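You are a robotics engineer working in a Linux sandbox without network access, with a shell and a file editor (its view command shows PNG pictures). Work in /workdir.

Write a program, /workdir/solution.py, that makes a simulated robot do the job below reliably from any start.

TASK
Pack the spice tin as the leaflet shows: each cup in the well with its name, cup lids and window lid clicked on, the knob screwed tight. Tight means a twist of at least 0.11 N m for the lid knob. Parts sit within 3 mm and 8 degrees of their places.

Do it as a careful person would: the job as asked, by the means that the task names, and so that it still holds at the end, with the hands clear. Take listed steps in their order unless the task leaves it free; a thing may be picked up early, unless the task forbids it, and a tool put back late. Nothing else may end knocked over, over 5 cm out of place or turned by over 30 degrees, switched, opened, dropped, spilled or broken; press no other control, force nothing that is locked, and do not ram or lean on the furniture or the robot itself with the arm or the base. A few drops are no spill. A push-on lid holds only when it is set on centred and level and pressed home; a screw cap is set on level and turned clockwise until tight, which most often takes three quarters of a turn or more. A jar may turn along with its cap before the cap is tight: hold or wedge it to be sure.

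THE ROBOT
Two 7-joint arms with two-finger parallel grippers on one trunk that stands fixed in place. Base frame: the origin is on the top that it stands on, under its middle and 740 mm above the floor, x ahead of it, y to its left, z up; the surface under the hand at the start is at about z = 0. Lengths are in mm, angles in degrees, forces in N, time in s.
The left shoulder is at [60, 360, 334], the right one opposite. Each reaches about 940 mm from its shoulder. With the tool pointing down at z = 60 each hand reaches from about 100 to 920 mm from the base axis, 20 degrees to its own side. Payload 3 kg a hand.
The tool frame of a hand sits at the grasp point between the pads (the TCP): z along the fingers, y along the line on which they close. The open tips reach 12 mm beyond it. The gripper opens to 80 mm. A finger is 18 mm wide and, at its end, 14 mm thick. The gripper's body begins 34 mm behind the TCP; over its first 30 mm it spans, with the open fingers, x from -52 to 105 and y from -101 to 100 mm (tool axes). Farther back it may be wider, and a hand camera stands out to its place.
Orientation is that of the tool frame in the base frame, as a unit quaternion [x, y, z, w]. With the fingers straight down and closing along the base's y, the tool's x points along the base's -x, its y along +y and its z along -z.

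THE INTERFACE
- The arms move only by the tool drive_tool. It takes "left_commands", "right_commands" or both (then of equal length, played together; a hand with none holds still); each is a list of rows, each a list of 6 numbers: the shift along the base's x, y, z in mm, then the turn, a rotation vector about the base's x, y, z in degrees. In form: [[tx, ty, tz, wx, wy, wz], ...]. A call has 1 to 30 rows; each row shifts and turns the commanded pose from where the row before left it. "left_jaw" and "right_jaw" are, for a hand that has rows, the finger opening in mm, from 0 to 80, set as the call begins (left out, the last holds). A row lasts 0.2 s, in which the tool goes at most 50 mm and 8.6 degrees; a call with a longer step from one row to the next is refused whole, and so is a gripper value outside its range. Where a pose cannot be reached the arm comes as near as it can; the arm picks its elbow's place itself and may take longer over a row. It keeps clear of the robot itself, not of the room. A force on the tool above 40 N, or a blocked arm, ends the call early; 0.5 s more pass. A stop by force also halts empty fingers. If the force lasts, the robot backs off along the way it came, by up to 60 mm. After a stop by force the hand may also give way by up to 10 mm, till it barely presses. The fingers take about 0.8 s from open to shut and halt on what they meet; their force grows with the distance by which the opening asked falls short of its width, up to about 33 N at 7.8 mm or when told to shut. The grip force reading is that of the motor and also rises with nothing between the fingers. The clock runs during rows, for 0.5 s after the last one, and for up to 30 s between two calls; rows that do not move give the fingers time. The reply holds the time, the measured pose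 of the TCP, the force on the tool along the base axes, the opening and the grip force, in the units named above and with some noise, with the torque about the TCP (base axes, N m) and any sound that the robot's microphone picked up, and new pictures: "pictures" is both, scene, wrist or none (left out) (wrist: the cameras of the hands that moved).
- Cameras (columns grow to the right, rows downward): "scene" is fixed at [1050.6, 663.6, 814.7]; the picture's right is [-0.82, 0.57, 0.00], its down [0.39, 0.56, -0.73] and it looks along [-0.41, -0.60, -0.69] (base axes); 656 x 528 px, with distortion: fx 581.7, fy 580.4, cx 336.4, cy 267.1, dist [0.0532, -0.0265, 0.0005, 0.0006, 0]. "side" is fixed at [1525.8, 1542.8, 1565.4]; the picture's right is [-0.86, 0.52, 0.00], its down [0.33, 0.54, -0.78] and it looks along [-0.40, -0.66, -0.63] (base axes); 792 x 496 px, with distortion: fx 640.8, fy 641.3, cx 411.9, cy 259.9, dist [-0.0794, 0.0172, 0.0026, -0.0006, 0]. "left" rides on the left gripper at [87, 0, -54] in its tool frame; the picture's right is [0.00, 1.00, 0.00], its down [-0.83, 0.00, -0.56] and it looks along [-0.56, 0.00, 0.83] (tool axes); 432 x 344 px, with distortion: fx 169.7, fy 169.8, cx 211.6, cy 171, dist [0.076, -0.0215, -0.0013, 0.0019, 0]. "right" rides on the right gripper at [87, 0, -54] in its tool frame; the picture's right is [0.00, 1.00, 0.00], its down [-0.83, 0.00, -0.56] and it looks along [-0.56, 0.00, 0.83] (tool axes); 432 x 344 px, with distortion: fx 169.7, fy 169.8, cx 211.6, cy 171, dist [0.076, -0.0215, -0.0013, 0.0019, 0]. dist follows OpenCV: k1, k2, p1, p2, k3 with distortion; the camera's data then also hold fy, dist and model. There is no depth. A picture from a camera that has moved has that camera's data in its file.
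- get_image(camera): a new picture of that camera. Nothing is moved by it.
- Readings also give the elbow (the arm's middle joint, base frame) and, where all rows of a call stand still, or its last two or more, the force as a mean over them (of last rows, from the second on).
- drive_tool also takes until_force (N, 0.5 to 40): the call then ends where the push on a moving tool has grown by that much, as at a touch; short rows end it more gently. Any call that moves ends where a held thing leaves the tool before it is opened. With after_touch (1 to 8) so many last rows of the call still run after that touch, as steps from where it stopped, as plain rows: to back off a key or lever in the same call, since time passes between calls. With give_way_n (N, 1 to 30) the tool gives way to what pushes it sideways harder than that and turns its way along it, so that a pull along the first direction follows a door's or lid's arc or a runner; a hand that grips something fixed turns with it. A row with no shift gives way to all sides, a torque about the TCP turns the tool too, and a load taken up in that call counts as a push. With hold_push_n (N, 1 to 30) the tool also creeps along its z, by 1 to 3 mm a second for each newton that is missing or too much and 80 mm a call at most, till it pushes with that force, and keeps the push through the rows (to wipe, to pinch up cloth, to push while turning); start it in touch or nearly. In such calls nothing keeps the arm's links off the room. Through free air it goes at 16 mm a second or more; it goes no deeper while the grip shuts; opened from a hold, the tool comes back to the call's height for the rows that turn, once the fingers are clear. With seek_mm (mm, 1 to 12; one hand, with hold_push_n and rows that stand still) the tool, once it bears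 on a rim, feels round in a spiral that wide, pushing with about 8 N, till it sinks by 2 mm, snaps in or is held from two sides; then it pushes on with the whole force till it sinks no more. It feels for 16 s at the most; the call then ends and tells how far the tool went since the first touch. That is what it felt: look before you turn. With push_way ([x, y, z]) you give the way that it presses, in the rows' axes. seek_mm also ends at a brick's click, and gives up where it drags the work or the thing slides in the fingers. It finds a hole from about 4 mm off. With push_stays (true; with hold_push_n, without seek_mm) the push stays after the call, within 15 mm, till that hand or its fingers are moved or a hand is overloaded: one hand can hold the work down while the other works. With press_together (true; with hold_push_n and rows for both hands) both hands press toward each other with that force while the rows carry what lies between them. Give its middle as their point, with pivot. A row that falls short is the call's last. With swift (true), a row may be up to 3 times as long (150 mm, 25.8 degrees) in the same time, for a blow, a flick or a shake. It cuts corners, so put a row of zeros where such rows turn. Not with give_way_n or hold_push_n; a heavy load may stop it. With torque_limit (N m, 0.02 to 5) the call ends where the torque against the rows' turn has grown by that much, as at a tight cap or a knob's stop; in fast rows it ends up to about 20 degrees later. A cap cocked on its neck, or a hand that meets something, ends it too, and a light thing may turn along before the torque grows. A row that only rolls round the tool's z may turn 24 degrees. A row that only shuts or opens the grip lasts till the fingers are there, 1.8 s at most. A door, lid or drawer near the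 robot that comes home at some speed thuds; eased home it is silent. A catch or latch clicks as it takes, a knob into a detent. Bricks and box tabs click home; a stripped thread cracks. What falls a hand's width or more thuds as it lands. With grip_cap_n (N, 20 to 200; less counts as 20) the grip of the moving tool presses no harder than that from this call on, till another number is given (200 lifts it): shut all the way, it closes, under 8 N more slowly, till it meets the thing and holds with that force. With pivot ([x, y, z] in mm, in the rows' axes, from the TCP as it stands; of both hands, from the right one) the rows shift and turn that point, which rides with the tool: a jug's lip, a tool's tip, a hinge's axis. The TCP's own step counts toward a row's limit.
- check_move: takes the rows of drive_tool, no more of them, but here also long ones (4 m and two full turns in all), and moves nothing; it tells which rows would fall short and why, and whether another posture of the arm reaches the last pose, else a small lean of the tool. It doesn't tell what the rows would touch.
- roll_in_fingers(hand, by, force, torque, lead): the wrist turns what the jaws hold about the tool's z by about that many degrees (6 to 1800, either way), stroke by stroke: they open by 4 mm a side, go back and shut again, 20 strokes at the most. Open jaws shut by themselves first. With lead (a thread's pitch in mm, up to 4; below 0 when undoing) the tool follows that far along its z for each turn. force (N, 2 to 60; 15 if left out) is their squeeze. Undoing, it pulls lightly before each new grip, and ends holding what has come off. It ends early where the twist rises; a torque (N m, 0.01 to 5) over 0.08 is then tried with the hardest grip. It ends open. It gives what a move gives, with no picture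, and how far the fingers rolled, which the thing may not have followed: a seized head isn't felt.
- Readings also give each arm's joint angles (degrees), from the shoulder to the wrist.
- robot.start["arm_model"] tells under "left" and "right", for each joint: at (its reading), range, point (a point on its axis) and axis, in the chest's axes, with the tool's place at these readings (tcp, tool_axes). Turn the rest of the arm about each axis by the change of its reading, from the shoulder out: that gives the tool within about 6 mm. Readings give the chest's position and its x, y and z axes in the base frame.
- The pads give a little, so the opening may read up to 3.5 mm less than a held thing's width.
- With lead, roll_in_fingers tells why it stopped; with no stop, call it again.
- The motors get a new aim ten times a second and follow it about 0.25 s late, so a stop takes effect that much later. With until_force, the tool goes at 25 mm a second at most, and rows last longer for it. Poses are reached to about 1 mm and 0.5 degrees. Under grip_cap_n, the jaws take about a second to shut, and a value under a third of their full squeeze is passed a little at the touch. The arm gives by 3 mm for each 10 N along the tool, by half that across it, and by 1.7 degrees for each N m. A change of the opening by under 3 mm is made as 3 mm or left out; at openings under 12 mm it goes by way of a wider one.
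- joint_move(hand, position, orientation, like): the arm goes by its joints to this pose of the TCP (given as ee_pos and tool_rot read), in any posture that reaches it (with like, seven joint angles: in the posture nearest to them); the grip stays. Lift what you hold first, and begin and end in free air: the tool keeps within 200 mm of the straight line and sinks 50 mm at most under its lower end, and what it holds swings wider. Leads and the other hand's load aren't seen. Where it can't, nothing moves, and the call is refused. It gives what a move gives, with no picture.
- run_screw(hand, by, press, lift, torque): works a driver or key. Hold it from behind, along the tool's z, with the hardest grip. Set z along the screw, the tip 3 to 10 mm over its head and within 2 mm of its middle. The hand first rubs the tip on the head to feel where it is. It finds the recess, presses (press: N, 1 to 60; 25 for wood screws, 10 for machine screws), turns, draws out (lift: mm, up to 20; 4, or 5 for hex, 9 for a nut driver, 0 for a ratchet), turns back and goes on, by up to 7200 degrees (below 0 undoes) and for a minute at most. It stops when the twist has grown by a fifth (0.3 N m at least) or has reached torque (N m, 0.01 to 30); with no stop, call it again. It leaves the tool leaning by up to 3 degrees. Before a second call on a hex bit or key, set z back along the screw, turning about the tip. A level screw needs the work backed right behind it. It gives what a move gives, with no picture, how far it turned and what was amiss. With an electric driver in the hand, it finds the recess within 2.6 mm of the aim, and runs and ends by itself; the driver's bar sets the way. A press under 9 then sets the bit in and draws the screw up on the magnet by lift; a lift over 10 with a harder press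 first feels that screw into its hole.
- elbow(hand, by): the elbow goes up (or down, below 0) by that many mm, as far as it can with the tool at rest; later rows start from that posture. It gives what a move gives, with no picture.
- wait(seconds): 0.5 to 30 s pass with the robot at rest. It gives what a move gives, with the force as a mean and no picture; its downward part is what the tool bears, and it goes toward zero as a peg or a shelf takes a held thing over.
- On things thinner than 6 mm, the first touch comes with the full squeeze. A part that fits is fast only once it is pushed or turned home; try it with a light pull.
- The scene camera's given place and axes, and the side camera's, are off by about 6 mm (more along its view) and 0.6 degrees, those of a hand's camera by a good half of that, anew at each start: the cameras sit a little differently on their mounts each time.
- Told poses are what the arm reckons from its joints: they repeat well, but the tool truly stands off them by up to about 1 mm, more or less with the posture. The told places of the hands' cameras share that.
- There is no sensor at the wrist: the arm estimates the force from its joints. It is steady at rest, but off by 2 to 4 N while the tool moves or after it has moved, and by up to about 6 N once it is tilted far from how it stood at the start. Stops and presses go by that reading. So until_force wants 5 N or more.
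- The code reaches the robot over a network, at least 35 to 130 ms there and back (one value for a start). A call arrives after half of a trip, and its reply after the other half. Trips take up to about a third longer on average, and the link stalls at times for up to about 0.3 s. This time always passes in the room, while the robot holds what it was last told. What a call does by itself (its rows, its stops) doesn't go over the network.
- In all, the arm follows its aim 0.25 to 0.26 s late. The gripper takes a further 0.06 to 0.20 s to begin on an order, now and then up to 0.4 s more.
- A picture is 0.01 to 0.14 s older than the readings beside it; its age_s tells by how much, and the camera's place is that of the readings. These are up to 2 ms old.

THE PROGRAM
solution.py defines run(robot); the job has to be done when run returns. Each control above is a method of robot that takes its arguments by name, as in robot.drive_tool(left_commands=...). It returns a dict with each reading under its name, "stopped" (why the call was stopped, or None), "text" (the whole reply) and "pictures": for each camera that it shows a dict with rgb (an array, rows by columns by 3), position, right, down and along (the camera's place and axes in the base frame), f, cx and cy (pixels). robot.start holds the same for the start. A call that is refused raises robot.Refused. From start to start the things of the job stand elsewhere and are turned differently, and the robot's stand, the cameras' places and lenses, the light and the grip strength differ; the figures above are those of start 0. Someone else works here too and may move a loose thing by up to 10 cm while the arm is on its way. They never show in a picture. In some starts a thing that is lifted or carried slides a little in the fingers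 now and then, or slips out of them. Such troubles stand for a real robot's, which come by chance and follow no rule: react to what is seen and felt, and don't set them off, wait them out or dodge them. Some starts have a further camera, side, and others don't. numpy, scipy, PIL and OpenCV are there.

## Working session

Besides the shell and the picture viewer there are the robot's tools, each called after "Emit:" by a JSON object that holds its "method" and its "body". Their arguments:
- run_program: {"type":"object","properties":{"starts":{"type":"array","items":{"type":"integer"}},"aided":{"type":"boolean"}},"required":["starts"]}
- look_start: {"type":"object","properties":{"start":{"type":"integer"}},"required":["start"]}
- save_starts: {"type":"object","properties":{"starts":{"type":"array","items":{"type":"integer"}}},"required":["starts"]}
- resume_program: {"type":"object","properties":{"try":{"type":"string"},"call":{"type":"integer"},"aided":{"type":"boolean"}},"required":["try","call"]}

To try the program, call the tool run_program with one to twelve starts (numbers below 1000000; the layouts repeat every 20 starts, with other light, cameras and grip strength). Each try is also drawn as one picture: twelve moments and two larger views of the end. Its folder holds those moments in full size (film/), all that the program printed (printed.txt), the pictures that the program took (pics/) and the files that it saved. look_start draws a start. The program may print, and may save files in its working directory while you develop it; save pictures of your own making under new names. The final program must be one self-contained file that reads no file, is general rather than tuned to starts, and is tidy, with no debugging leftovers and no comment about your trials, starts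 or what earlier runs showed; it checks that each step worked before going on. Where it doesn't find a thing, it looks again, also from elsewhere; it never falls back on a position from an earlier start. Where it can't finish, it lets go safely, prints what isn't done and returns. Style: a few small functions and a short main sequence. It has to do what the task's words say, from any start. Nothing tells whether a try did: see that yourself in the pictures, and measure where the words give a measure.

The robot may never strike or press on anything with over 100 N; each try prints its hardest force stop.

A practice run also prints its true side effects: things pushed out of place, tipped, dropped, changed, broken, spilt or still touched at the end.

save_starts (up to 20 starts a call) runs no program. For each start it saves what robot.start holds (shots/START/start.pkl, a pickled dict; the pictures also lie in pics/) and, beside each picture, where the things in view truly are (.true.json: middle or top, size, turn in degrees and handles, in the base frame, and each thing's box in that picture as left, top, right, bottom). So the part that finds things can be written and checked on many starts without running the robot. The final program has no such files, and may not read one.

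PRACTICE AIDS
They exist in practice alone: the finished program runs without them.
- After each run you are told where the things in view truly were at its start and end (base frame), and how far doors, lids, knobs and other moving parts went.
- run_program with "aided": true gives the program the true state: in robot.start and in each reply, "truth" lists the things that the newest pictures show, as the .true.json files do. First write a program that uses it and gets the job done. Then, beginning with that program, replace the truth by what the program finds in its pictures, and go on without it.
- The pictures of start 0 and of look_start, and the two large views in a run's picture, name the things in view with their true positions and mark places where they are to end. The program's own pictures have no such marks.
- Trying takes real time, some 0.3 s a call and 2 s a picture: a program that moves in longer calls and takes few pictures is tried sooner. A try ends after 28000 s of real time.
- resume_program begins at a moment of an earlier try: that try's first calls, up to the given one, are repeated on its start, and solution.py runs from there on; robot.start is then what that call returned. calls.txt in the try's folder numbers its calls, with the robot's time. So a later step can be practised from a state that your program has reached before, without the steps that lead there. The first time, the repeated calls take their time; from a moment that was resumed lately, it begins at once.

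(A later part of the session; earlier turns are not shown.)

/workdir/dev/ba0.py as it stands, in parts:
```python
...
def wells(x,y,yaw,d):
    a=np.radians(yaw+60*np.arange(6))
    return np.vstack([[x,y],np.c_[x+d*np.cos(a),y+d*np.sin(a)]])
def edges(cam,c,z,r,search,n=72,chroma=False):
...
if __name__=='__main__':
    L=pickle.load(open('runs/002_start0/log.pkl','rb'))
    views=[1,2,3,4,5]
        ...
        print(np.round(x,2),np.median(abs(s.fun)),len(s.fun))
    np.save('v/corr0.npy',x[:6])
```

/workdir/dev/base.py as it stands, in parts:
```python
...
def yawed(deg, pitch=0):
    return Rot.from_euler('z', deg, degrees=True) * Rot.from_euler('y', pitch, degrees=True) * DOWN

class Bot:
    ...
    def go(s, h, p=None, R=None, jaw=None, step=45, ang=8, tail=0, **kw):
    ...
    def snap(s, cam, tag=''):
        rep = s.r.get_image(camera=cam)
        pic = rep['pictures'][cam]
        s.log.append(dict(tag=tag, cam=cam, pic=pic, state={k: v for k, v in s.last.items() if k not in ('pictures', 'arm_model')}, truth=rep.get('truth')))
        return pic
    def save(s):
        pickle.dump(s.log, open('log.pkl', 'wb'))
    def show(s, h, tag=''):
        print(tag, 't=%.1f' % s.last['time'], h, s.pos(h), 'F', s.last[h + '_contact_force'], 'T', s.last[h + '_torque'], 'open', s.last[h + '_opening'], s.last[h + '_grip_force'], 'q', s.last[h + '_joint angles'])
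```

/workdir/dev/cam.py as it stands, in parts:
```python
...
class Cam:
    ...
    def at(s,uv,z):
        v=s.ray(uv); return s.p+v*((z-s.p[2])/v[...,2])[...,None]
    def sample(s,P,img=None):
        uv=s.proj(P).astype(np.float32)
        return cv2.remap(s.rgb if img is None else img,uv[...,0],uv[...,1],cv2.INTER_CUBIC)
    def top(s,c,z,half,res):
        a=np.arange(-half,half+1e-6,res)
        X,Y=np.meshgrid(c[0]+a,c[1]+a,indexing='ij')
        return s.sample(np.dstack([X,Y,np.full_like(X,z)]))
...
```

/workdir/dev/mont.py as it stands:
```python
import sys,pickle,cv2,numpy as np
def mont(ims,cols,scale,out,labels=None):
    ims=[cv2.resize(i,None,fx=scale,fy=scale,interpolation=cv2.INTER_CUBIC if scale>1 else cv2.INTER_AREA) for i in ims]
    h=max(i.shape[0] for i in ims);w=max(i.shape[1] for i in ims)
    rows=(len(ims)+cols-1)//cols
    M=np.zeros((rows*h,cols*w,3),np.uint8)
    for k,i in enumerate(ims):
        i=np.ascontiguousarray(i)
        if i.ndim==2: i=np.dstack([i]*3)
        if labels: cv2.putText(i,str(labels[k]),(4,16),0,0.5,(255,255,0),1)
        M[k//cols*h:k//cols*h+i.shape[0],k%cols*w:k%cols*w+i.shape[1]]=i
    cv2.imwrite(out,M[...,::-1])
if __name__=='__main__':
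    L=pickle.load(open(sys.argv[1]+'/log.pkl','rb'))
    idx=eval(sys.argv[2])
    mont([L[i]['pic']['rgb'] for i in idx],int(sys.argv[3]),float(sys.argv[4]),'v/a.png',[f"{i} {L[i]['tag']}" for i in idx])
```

```bash
cd /workdir; cut -c1-230 runs/003_start0/printed.txt | sed 's/the force on the tool changed by as much as was asked.*/touch/' | head -32; python3 -c "
import pickle,sys
sys.path.insert(0,'dev')
from mont import mont
L=pickle.load(open('runs/003_start0/log.pkl','rb'))
mont([L[i]['pic']['rgb'][0:420,200:620] for i in range(4)],4,1.15,'v/a.png')
mont([L[i]['pic']['rgb'][::-1,::-1][90:] for i in range(4,8)],2,2.2,'v/b.png')
"
```

```text
 t=18.7 right [ 349.6 -200.   170.7] F [-0.1, 0.9, -1.1] T [-0.08, 0.04, -0.01] open 80.0 0.0 q [20.7, -9.8, 3.8, 154.5, 13.1, 55.7, -160.8]
 t=19.9 right [ 350.2 -129.4  179.9] F [-1.1, -1.0, 0.5] T [0.1, -0.18, -0.13] open 80.0 0.0 q [25.1, -5.8, 8.3, 148.4, 16.6, 56.4, -154.0]
 t=21.1 right [ 320.1 -121.1  244.5] F [-0.5, 0.9, -2.2] T [-0.11, 0.07, -0.01] open 80.0 0.0 q [26.7, -17.3, 9.1, 149.0, 18.0, 66.4, -150.9]
 t=22.6 right [329.9 -19.  245.1] F [-0.7, -0.1, -0.7] T [0.05, -0.05, -0.03] open 80.0 0.1 q [30.9, -4.6, 14.4, 135.9, 19.6, 64.8, -141.9]
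 t=24.3 right [ 320.5 -220.2  245.3] F [0.0, 0.7, -0.3] T [-0.21, 0.08, 0.01] open 80.0 0.1 q [21.0, -26.1, 1.4, 156.5, 11.1, 69.8, -159.5]
centre t=50.0 right [519.5 -90.7  26.1] F [0.2, 0.9, 0.6] T [-0.16, 0.01, -0.06] open 0.0 25.7 q [29.1, 30.7, 1.1, 128.8, -1.3, 20.4, 31.3]
stopped stopped in row 18 (right hand): touch
x+20 t=56.3 right [540.8 -90.   39. ] F [-0.6, 0.3, 0.4] T [-0.08, -0.06, -0.09] open 0.0 26.0 q [28.4, 30.7, 0.8, 125.3, -1.4, 24.1, 30.4]
stopped stopped in row 14 (right hand): touch
x+40 t=61.7 right [560.5 -90.3  47.4] F [0.1, -0.3, 0.6] T [0.02, 0.03, 0.0] open 0.0 25.8 q [27.5, 31.3, 0.7, 122.2, -1.4, 26.3, 29.2]
stopped stopped in row 13 (right hand): touch
x+68 t=67.0 right [588.  -89.8  48.3] F [1.0, 1.0, 0.9] T [-0.21, 0.02, -0.02] open 0.0 25.7 q [26.1, 34.0, 1.0, 116.6, -1.0, 29.4, 27.6]
stopped stopped in row 14 (right hand): touch
x-40 t=72.8 right [480.7 -89.2  47.8] F [1.0, 1.2, 1.8] T [-0.13, 0.13, -0.04] open 0.0 25.9 q [30.8, 24.2, 1.7, 136.2, -1.9, 19.3, 33.8]
stopped stopped in row 14 (right hand): touch
y-20 t=78.2 right [ 520.6 -110.1   48.2] F [-0.3, 0.0, 0.5] T [0.08, 0.01, -0.02] open 0.0 25.5 q [27.1, 26.5, 1.2, 131.3, -1.3, 22.1, 29.2]
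stopped stopped in row 14 (right hand): the force on the tool passed its limit at 40 N (the readings are from after the stop); the commanded pose is now the measured one
y-40 t=83.5 right [ 520.8 -129.    48.2] F [0.5, 0.2, 0.4] T [0.01, -0.04, 0.01] open 0.0 0.0 q [25.4, 25.7, 1.1, 132.9, -1.0, 21.7, 27.1]
stopped stopped in row 13 (right hand): touch
y-68 t=88.8 right [ 520.6 -158.5   48.2] F [0.3, -0.8, 1.1] T [0.02, -0.02, -0.07] open 0.0 0.1 q [22.9, 24.4, 0.6, 135.4, -0.7, 20.4, 24.4]
stopped stopped in row 3 (right hand): touch
y-68 open t=92.0 right [ 520.5 -157.5   68.8] F [0.4, -0.5, -0.2] T [0.02, 0.13, 0.08] open 54.6 0.1 q [22.6, 21.2, 1.0, 136.2, -0.4, 22.4, 23.7]
stopped stopped in row 14 (right hand): touch
centre open t=97.8 right [520.3 -89.7  46.7] F [0.0, -0.5, 0.9] T [0.12, -0.02, -0.06] open 54.6 0.0 q [28.5, 27.7, 1.7, 129.5, -1.6, 22.4, 31.3]
stopped stopped in row 11 (right hand): touch
rim t=105.4 right [ 520.4 -195.2   94.6] F [0.7, -0.3, 1.2] T [-0.11, 0.12, -0.07] open 0.0 25.8 q [20.6, 15.8, -0.8, 139.4, 0.3, 24.9, 19.4]
stopped stopped in row 9 (right hand): touch
inner knob t=111.5 right [ 499.5 -337.3   31.6] F [-0.2, 0.6, -0.3] T [-0.08, -0.04, -0.07] open 0.0 25.0 q [7.3, 21.6, -3.2, 146.6, 5.7, 11.8, -1.5]
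stopped stopped in row 12 (right hand): touch
inner plate t=116.7 right [ 499.  -400.3   16.6] F [-0.8, 0.3, 1.0] T [0.03, -0.07, 0.07] open 0.0 25.9 q [-1.1, 24.5, -2.8, 145.7, 6.3, 9.9, -10.1]
stopped stopped in row 14 (right hand): touch
table t=122.3 right [ 498.8 -480.7   12.5] F [0.3, 1.7, 0.8] T [-0.22, 0.04, -0.01] open 0.0 25.6 q [-11.2, 26.3, -3.0, 142.8, 6.3, 11.0, -20.2]
```

View /workdir/v/a.png

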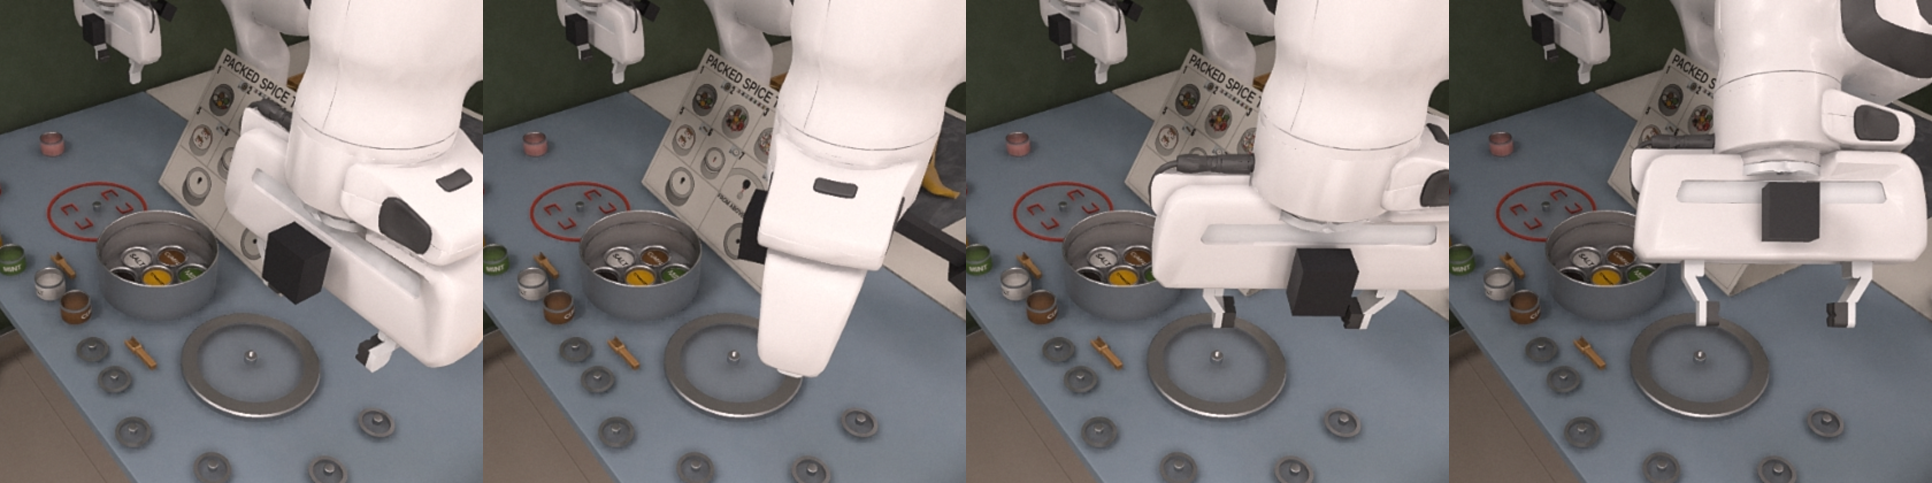

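View /workdir/v/b.png

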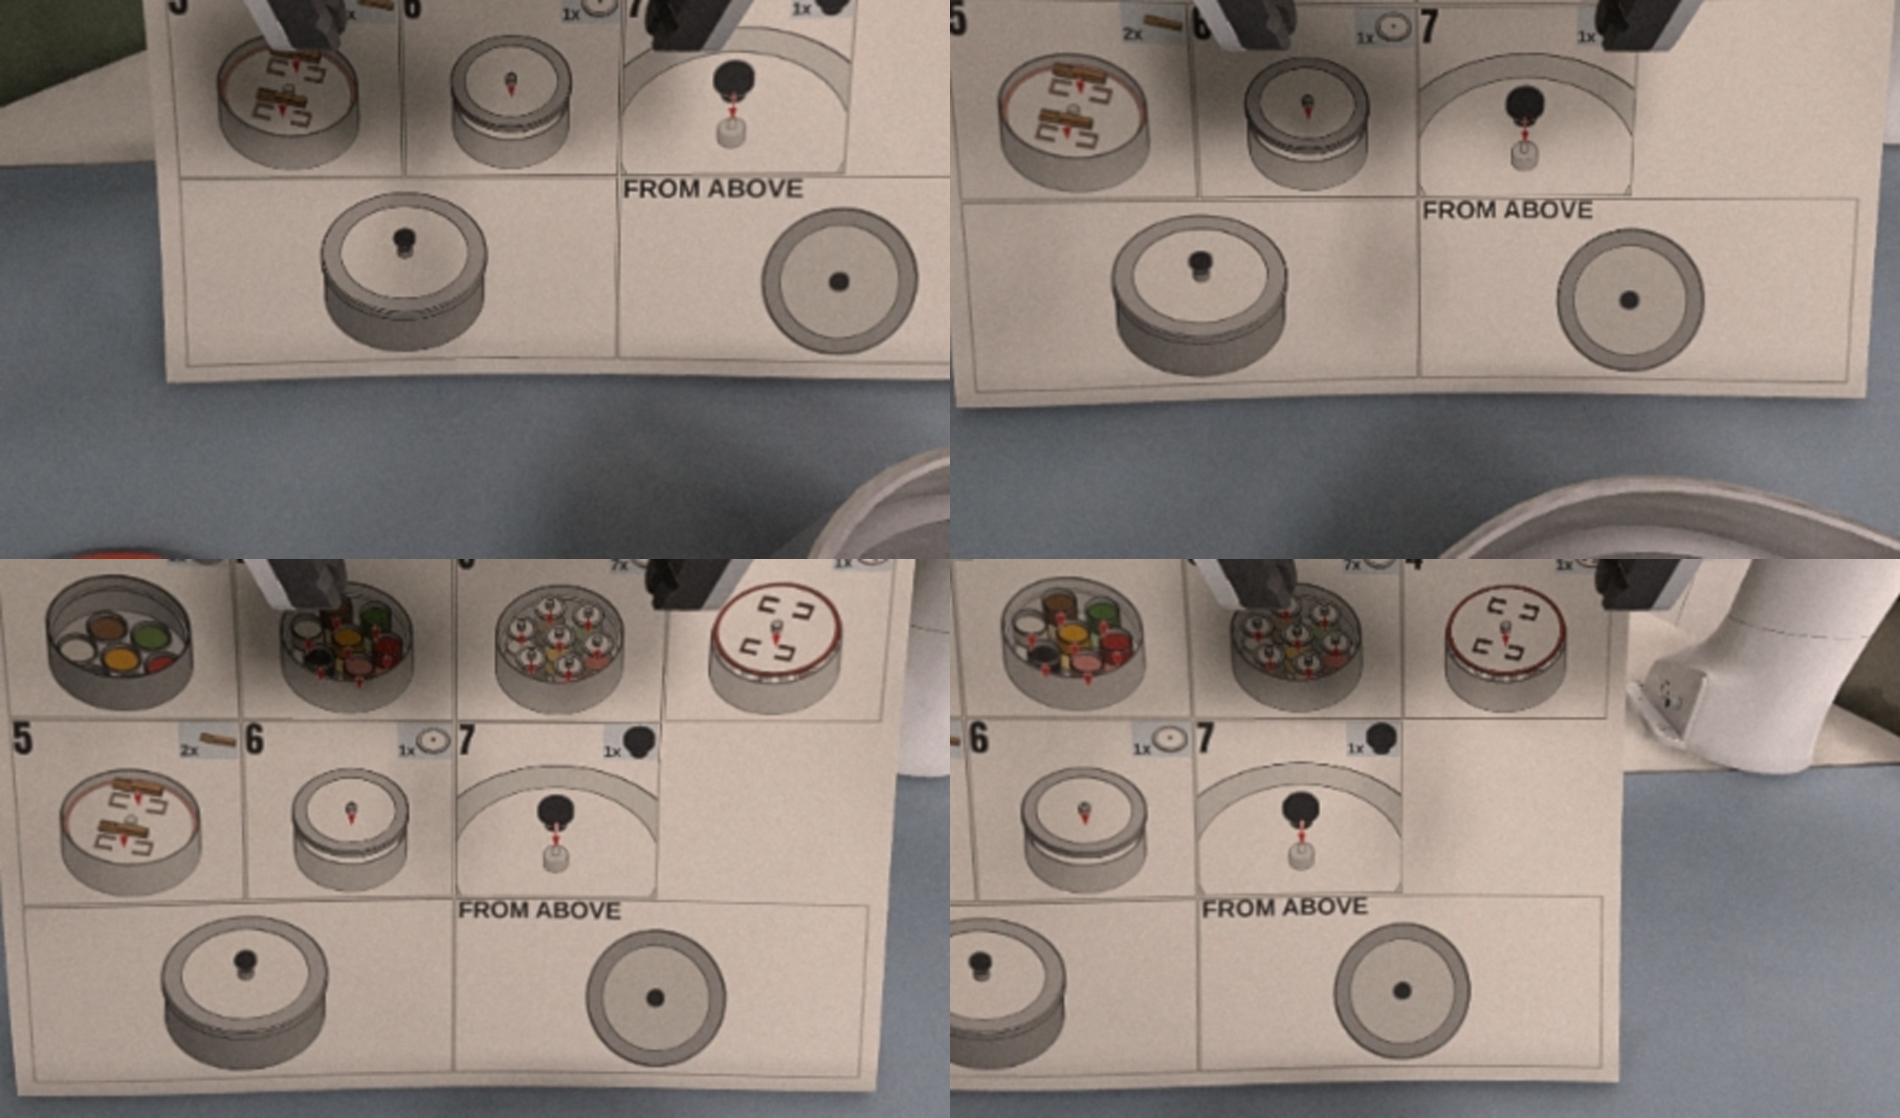

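```bash
cd /workdir; cat > dev/ba1.py <<'EOF'
from ba0 import *
L=pickle.load(open('runs/002_start0/log.pkl','rb'))
L3=pickle.load(open('runs/003_start0/log.pkl','rb'))
pics=[L[i]['pic'] for i in (1,2,3,4,5)]+[l['pic'] for l in L3 if l['tag']=='cal']
x=np.r_[2.4,-2.2,3,-.2,.1,-.2,520,-90,90,66,4,25]
for search in (2,1.5,1.2,1.2,1,1,1):
    obs=[]
    for i,p in enumerate(pics):
        cam=Cam(p,x[:6])
        for k,w in enumerate(wells(*x[6:10])):
            uv,ok,U=edges(cam,w,x[10],x[11],search)
            P=w+U*x[11]; v=(cam.p[:2]-P)/(cam.p[2]-x[10])
            vis=np.linalg.norm(P+v*9-w,axis=1)<26.5
            obs.append((i,k,uv[ok&vis]))
    def res(x):
        W=wells(*x[6:10]); C=[Cam(p,x[:6]) for p in pics]
        return np.concatenate([(np.linalg.norm(C[i].at(uv,x[10])[:,:2]-W[k],axis=1)-x[11])*66/x[9] for i,k,uv in obs if len(uv)]+[x[:3]/4,x[3:6]/0.4])
    s=least_squares(res,x,loss='soft_l1',f_scale=0.2); x=s.x
    np.set_printoptions(suppress=True,linewidth=150)
    print(np.round(x,2),np.median(abs(s.fun)),len(s.fun))
np.save('v/corr0.npy',x[:6])
from mont import mont
mont([Cam(p,x[:6]).top((520,-90),x[10],40,0.2) for p in pics[:10]],5,0.9,'v/a.png')
from cam import *
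c=Cam(L3[5]['pic']); 
mont([L3[i]['pic']['rgb'][::-1,::-1][y:y+70,x0:x0+80] for i,x0,y in ((4,90,100),(5,15,108),(6,20,175))],3,7,'v/b.png')
EOF
PYTHONPATH=dev python3 dev/ba1.py
```

```text
Traceback (most recent call last):
  File "/workdir/dev/ba1.py", line 1, in <module>
    from ba0 import *
  File "/workdir/dev/ba0.py", line 2, in <module>
    from cam import *
  File "/workdir/dev/cam.py", line 1, in <module>
    import numpy as np, cv2
ModuleNotFoundError: No module named 'cv2'
```

View /workdir/v/a.png

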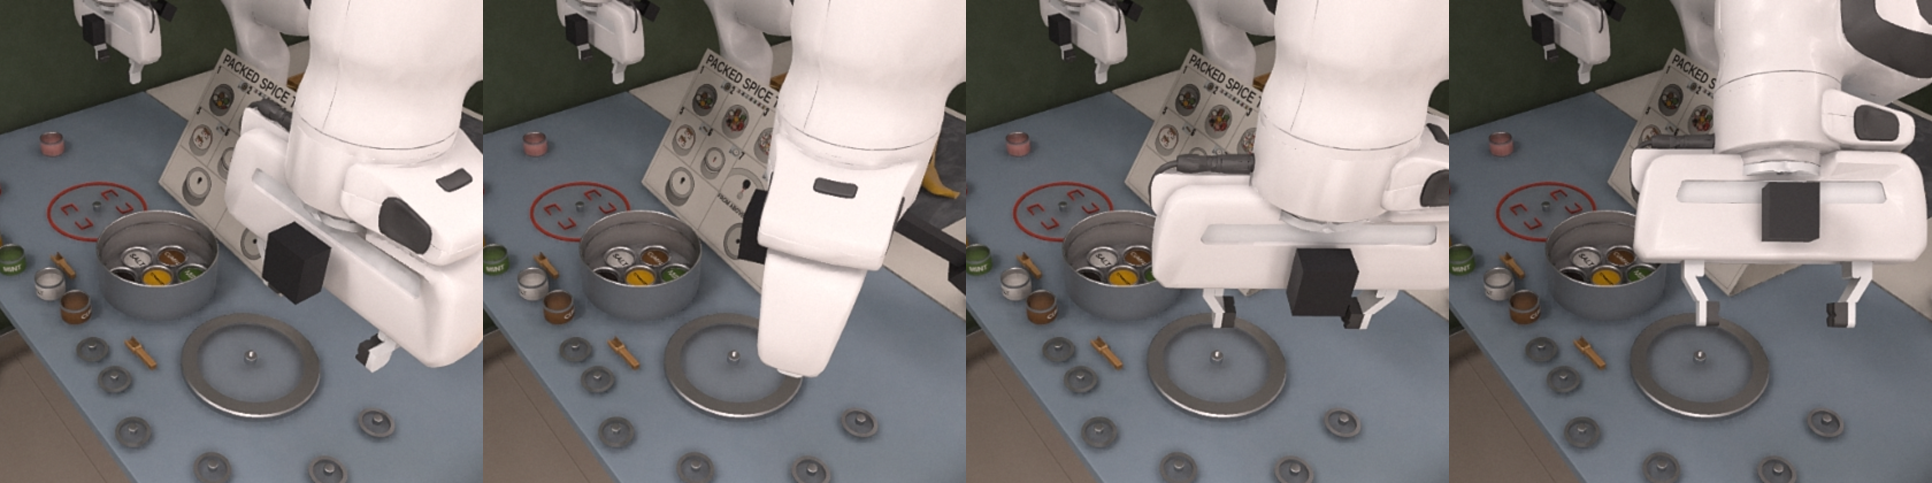

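View /workdir/v/b.png

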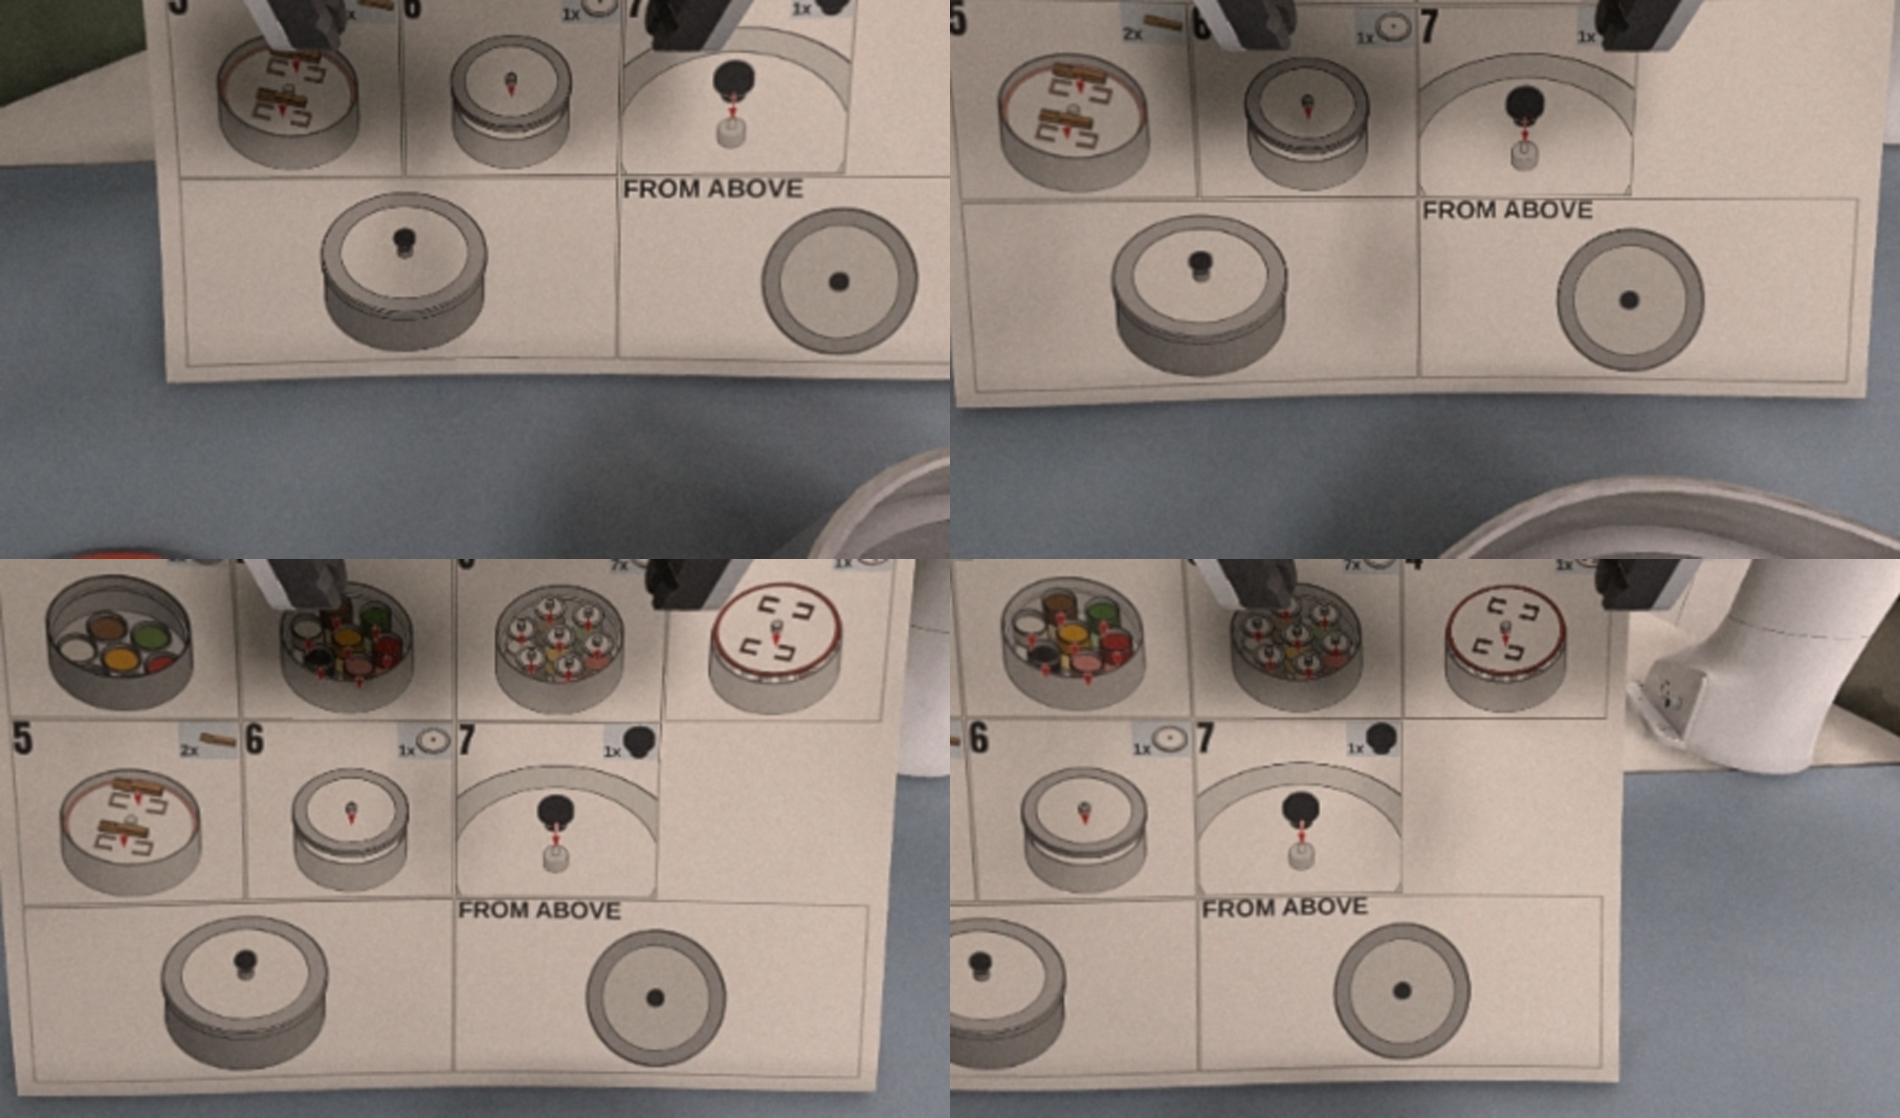

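```bash
cd /workdir; python3 dev/ba1.py && python3 -c "
import cv2,numpy as np
a=cv2.imread('v/a.png');b=cv2.imread('v/b.png')
b=cv2.resize(b,(a.shape[1],int(b.shape[0]*a.shape[1]/b.shape[1])))
cv2.imwrite('v/c.png',cv2.resize(np.vstack([a,b]),None,fx=0.8,fy=0.8))"
```

```text
[  2.6   -8.5   12.16  -0.12   0.09  -0.23 520.08 -90.01  90.11  66.01  -6.06  24.79] 0.15928071116454043 3601
[  2.57  -8.73  12.56  -0.11   0.1   -0.23 520.1  -90.    90.13  66.02  -6.44  24.76] 0.1690022644707347 3764
[  2.55  -8.77  12.6   -0.11   0.1   -0.23 520.11 -90.    90.13  66.02  -6.49  24.76] 0.10580810821250858 3874
[  2.54  -9.12  13.11  -0.11   0.11  -0.24 520.1  -90.    90.15  66.01  -7.1   24.76] 0.10340597185206826 3880
[  2.54  -8.87  12.74  -0.11   0.11  -0.24 520.11 -90.    90.14  66.01  -6.65  24.76] 0.10392235516330468 3905
[  2.54  -8.83  12.69  -0.11   0.11  -0.24 520.11 -90.    90.15  66.02  -6.6   24.76] 0.10222596613657997 3897
[  2.54  -8.79  12.62  -0.11   0.11  -0.24 520.11 -90.    90.15  66.01  -6.52  24.76] 0.10172637542394589 3904
```

View /workdir/v/c.png

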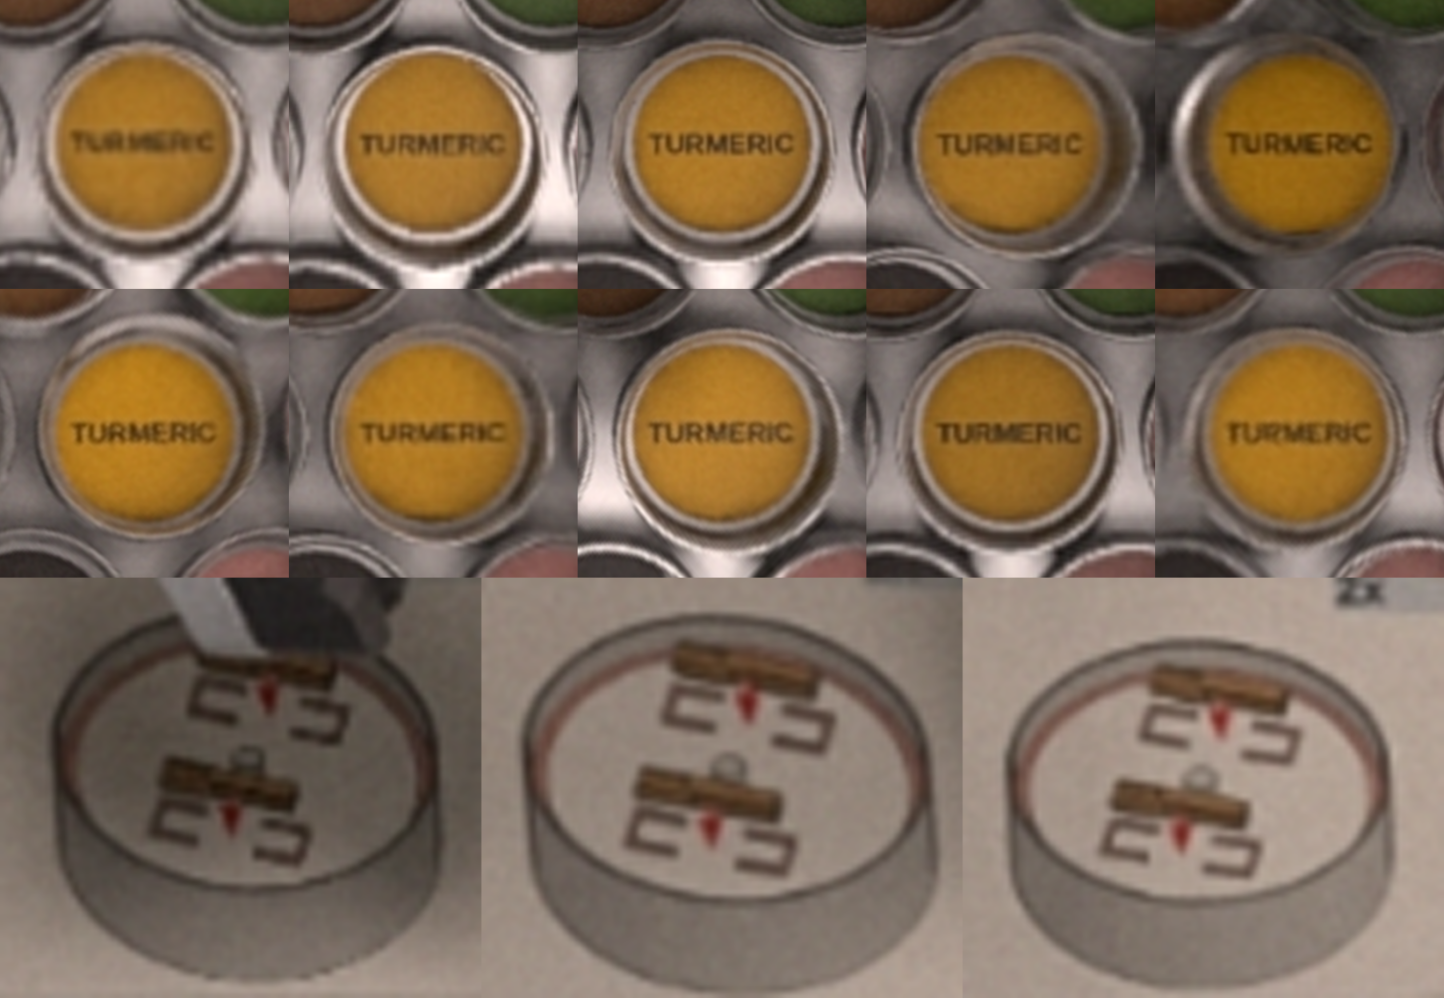

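```bash
cd /workdir; cat dev/base.py > solution.py; cat >> solution.py <<'EOF'

def touch(b, h, xy, z0, z1, R, tag, jaw=None):
    b.go(h, [*xy, z0], R, jaw=jaw, tail=2)
    r = b.go(h, [*xy, z1], R, step=1.2, until_force=5)
    b.show(h, tag)
    b.go(h, [*xy, z0], R)

def run(robot):
    b = Bot(robot)
    P = np.array([730, 430, 480.]); d = P - robot.start['pictures']['scene']['position']; d /= np.linalg.norm(d)
    z = np.array([0, 0, -1.]); z -= d * (z @ d); z /= np.linalg.norm(z)
    b.go('left', P, yawed(0))
    b.go('left', P, Rot.from_matrix(np.c_[np.cross(-d, z), -d, z])); b.snap('scene', 'hand')
    b.go('left', P, Rot.from_matrix(np.c_[d, np.cross(z, d), z]), jaw=40); b.snap('scene', 'hand')
    b.go('left', [520, 420, 380], yawed(0))
    h = 'right'
    b.go(h, [520, -250, 130], yawed(90), jaw=0)
    touch(b, h, [520, -90 - 107 - 44], 56, 22, yawed(90), 'box44')
    b.go(h, [520, -250, 130], yawed(0))
    b.go(h, [520, -250, 130], yawed(-80))
    touch(b, h, [520, -90 - 107 - 92], 56, 33, yawed(-85), 'cam92')
    touch(b, h, [520, -90 - 107 - 70], 56, 25, yawed(-85), 'cam70')
    touch(b, h, [520, -90 - 107 - 45], 56, 22, yawed(-85), 'cam45')
    b.go(h, [520, -250, 130], yawed(0), jaw=70)
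    T = {t['name']: np.array(t['centre']) for t in robot.start['truth']}
    for name, w, yaw in (('turmeric cup', None, 0), ('salt cup', -90, 90), ('mustard cup', -30, -30)):
        c = T[name]
        b.go(h, [c[0], c[1], 100], yawed(90), jaw=68); b.snap(h, 'cup')
        b.go(h, [c[0], c[1], 42], yawed(90), step=20, tail=1)
        b.go(h, [c[0], c[1], 42], yawed(90), jaw=0, grip_cap_n=20, tail=5); b.show(h, 'grip'); b.snap(h, 'grip')
        b.go(h, [c[0], c[1], 135], step=20); b.show(h, 'lifted')
        q = np.array([520., -90]) + (0 if w is None else 66 * np.array([np.cos(np.radians(w)), np.sin(np.radians(w))]))
        b.go(h, [*q, 135], yawed(yaw), step=35); b.snap(h, 'over')
        b.go(h, [*q, 62], yawed(yaw), step=20, tail=2); b.snap(h, 'low'); b.show(h, 'low')
        b.go(h, [*q, 46 if w is None else 49], yawed(yaw), step=1.5, until_force=5); b.show(h, 'down')
        r = b.go(h, jaw=58, tail=3); b.show(h, 'open'); print([l for l in r['text'].split('\n') if 'sound' in l or 'hear' in l])
        b.go(h, [*q, 120], step=25); b.snap(h, 'after')
    touch(b, h, [520, -90 + 25], 62, 49, yawed(0), 'cup top', jaw=0)
    b.save()
EOF
```

```text
(no output)
```

Emit:
{"method": "run_program", "body": {"starts": [0], "aided": true}}

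```text
start 0: the program ran to its end; ended at 112 s after 67 calls; force stops 0; side effects: none; picture: runs/004_start0/film.png
truly, at the start (base frame, mm): spice tin middle [520.0, -90.0, 41.0], turned 90.0 degrees; turmeric cup middle [734.0, -350.0, 18.0], turned -11.0 degrees; chilli cup middle [659.0, -517.0, 18.0], turned -80.0 degrees; mint cup middle [723.0, -271.0, 18.0], turned 160.0 degrees; cumin cup middle [687.0, -93.0, 18.0], turned -142.0 degrees; salt cup middle [695.0, -171.0, 18.0], turned 90.0 degrees; mustard cup middle [726.0, -429.0, 18.0], turned 89.0 degrees; rock salt cup middle [463.0, -597.0, 18.0], turned -69.0 degrees; inner lid middle [499.0, -338.0, 10.0], turned 90.0 degrees; spice scoop middle [644.0, -217.0, 7.0], turned 90.0 degrees; spice scoop middle [647.0, 48.0, 7.0], turned 91.0 degrees; cup lid middle [708.0, -3.0, 10.0], turned 90.0 degrees; cup lid middle [712.0, 71.0, 10.0], turned 93.0 degrees; cup lid middle [742.0, 171.0, 10.0], turned -64.0 degrees; cup lid middle [685.0, 285.0, 10.0], turned 27.0 degrees; cup lid middle [580.0, 462.0, 10.0], turned -179.0 degrees
truly, at the end (base frame, mm): spice tin middle [520.0, -90.0, 41.0], turned 90.0 degrees; turmeric cup middle [520.0, -90.0, 22.0], turned -102.0 degrees; chilli cup middle [659.0, -517.0, 18.0], turned -80.0 degrees; mint cup middle [723.0, -271.0, 18.0], turned 160.0 degrees; cumin cup middle [687.0, -93.0, 18.0], turned -142.0 degrees; salt cup middle [520.0, -157.0, 22.0], turned 90.0 degrees; mustard cup middle [576.0, -123.0, 22.0], turned -32.0 degrees; rock salt cup middle [463.0, -597.0, 18.0], turned -69.0 degrees; inner lid middle [499.0, -338.0, 10.0], turned 90.0 degrees; spice scoop middle [644.0, -217.0, 7.0], turned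 90.0 degrees; spice scoop middle [647.0, 48.0, 7.0], turned 91.0 degrees; cup lid middle [708.0, -3.0, 10.0], turned 90.0 degrees; cup lid middle [712.0, 71.0, 10.0], turned 93.0 degrees; cup lid middle [742.0, 171.0, 10.0], turned -64.0 degrees; cup lid middle [685.0, 285.0, 10.0], turned 27.0 degrees; cup lid middle [580.0, 462.0, 10.0], turned -179.0 degrees
2]
lifted t=59.4 right [ 733.5 -349.8  134.6] F [0.0, -0.8, -1.4] T [0.01, -0.08, -0.1] open 50.7 19.2 q [-5.0, 35.3, 6.7, 98.2, -5.5, 46.7, -85.7]
low t=64.5 right [519.8 -89.8  62.2] F [0.0, 0.5, -0.7] T [-0.08, 0.03, 0.02] open 50.7 19.1 q [32.5, 25.4, -1.8, 130.1, 1.2, 24.3, 29.6]
down t=67.4 right [520.2 -90.1  45.7] F [-0.5, 1.1, 0.8] T [-0.08, -0.11, -0.11] open 50.7 19.6 q [32.0, 27.9, -1.4, 129.2, 1.8, 23.1, 29.4]
open t=69.0 right [520.2 -90.3  45.5] F [-0.5, 1.0, 1.3] T [-0.08, -0.12, -0.12] open 57.7 0.1 q [32.0, 27.9, -1.4, 129.2, 1.8, 23.1, 29.4]
[]
grip t=76.7 right [ 695.6 -170.1   45.7] F [-4.3, 0.5, 15.5] T [0.2, 1.31, -0.05] open 51.5 18.1 q [6.4, 44.3, 11.0, 98.4, -11.2, 39.3, -66.8]
lifted t=78.6 right [ 694.  -172.9  126.8] F [0.9, -0.2, -1.3] T [0.07, -0.04, -0.06] open 51.5 18.7 q [5.7, 34.4, 12.0, 102.0, -10.7, 43.9, -66.8]
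low t=82.4 right [ 520.3 -155.7   62.1] F [0.5, -0.7, 0.1] T [0.0, -0.02, -0.03] open 51.5 18.5 q [9.0, 23.0, 13.1, 135.6, -13.2, 22.4, -56.5]
stopped stopped in row 9 (right hand): the force on the tool changed by as much as was asked; the commanded pose now lies on the row's line, as far along as the tool got
down t=85.2 right [ 520.1 -155.9   49.6] F [0.1, 1.4, 0.8] T [-0.1, -0.09, -0.1] open 51.5 18.8 q [9.6, 25.0, 12.3, 135.2, -14.1, 20.9, -55.8]
open t=86.8 right [ 520.1 -155.9   49.5] F [0.1, 1.2, 0.8] T [-0.11, -0.1, -0.11] open 58.1 0.0 q [9.6, 25.0, 12.2, 135.2, -14.1, 20.9, -55.8]
[]
grip t=93.7 right [ 726.3 -428.8   42.6] F [0.4, -0.3, -0.2] T [-0.01, 0.05, -0.07] open 51.5 18.6 q [-13.4, 44.9, 8.2, 97.4, -9.5, 38.3, -90.5]
lifted t=95.4 right [ 725.5 -429.   135.2] F [0.0, 0.0, -2.0] T [0.03, -0.08, -0.1] open 51.5 18.7 q [-14.8, 34.8, 10.0, 99.3, -7.9, 46.5, -91.5]
low t=101.2 right [ 577.3 -122.5   61. ] F [-0.9, -0.5, 1.2] T [-0.07, -0.11, -0.06] open 51.5 18.4 q [27.4, 29.6, -2.6, 122.4, 2.7, 28.1, 53.0]
down t=103.7 right [ 576.8 -123.6   50.2] F [-0.3, 0.7, 0.7] T [-0.04, -0.16, 0.06] open 51.5 18.7 q [27.2, 31.0, -2.5, 122.2, 2.8, 26.8, 52.9]
open t=105.3 right [ 576.8 -123.6   50.2] F [-0.3, 0.7, 1.4] T [-0.05, -0.16, 0.06] open 58.1 0.0 q [27.2, 31.0, -2.5, 122.2, 2.8, 26.8, 52.9]
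[]
stopped stopped in row 11 (right hand): the force on the tool changed by as much as was asked; the commanded pose now lies on the row's line, as far along as the tool got
cup top t=111.3 right [520.  -63.8  52.8] F [1.1, -0.8, 0.9] T [0.12, 0.09, 0.0] open 0.0 15.1 q [29.0, 28.3, 3.4, 126.9, -3.9, 24.7, 35.4]
```

```bash
cd /workdir; cut -c1-200 runs/004_start0/printed.txt | sed 's/the force on the tool changed by as much as was asked.*/touch/' | head -9; cat > dev/t.py <<'EOF'
import pickle,sys
from cam import *
from mont import mont
L=pickle.load(open('runs/004_start0/log.pkl','rb'))
out=[]
for i,ax in ((0,0),(1,1)):
    c=Cam(L[i]['pic']); p=np.array(L[i]['state']['left_ee_pos']); R=Rot.from_quat(L[i]['state']['left_tool_rot']).as_matrix()
    a=np.arange(-130,130,0.3); z=np.arange(-150,30,0.3)
    A,Z=np.meshgrid(a,z)
    im=c.sample(p+A[...,None]*R[:,ax]+Z[...,None]*R[:,2]).copy()
    for v in range(-120,130,20):
        x=int((v+130)/.3); cv2.line(im,(x,0),(x,600),(0,255,255),1) if v==0 else cv2.line(im,(x,590),(x,600),(0,255,255),1); cv2.putText(im,str(v),(x-10,585),0,0.4,(0,255,255))
    for v in range(-140,30,20):
        y=int((v+150)/.3); cv2.putText(im,str(v),(0,y),0,0.4,(0,255,255)); im[y,::6]=(0,255,255)
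    out.append(im)
mont(out,2,1,'v/a.png')
mont([l['pic']['rgb'] for l in L[2:] if l['tag'] in('grip','over','low','after')][4:],4,1,'v/b.png')
EOF
python3 dev/t.py
```

```text
stopped stopped in row 18 (right hand): touch
box44 t=18.8 right [ 520.2 -241.    37.5] F [0.5, -0.2, 1.1] T [-0.08, 0.01, 0.02] open 0.0 22.2 q [10.5, 23.6, 3.2, 140.4, -4.2, 16.1, -72.5]
cam92 t=31.3 right [ 519.3 -289.2   32.9] F [0.9, 0.2, 0.9] T [0.07, -0.03, -0.05] open 0.0 22.2 q [25.8, 24.4, -13.3, 141.5, 21.6, 15.5, 77.5]
cam70 t=39.2 right [ 520.2 -267.    24.8] F [-0.4, 0.5, 1.1] T [0.02, -0.02, -0.06] open 0.0 22.8 q [28.3, 26.2, -13.1, 140.1, 21.5, 15.5, 80.9]
cam45 t=47.6 right [ 520.8 -242.    21.2] F [0.7, 1.0, 0.3] T [-0.11, 0.05, 0.08] open 0.0 22.9 q [30.7, 27.4, -12.6, 138.7, 21.4, 15.7, 84.0]
grip t=57.6 right [ 734.2 -350.    41.8] F [1.0, 1.3, 0.1] T [-0.19, 0.08, -0.03] open 50.7 19.7 q [-4.0, 45.4, 5.4, 96.3, -6.3, 38.5, -85.2]
lifted t=59.4 right [ 733.5 -349.8  134.6] F [0.0, -0.8, -1.4] T [0.01, -0.08, -0.1] open 50.7 19.2 q [-5.0, 35.3, 6.7, 98.2, -5.5, 46.7, -85.7]
low t=64.5 right [519.8 -89.8  62.2] F [0.0, 0.5, -0.7] T [-0.08, 0.03, 0.02] open 50.7 19.1 q [32.5, 25.4, -1.8, 130.1, 1.2, 24.3, 29.6]
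down t=67.4 right [520.2 -90.1  45.7] F [-0.5, 1.1, 0.8] T [-0.08, -0.11, -0.11] open 50.7 19.6 q [32.0, 27.9, -1.4, 129.2, 1.8, 23.1, 29.4]
```

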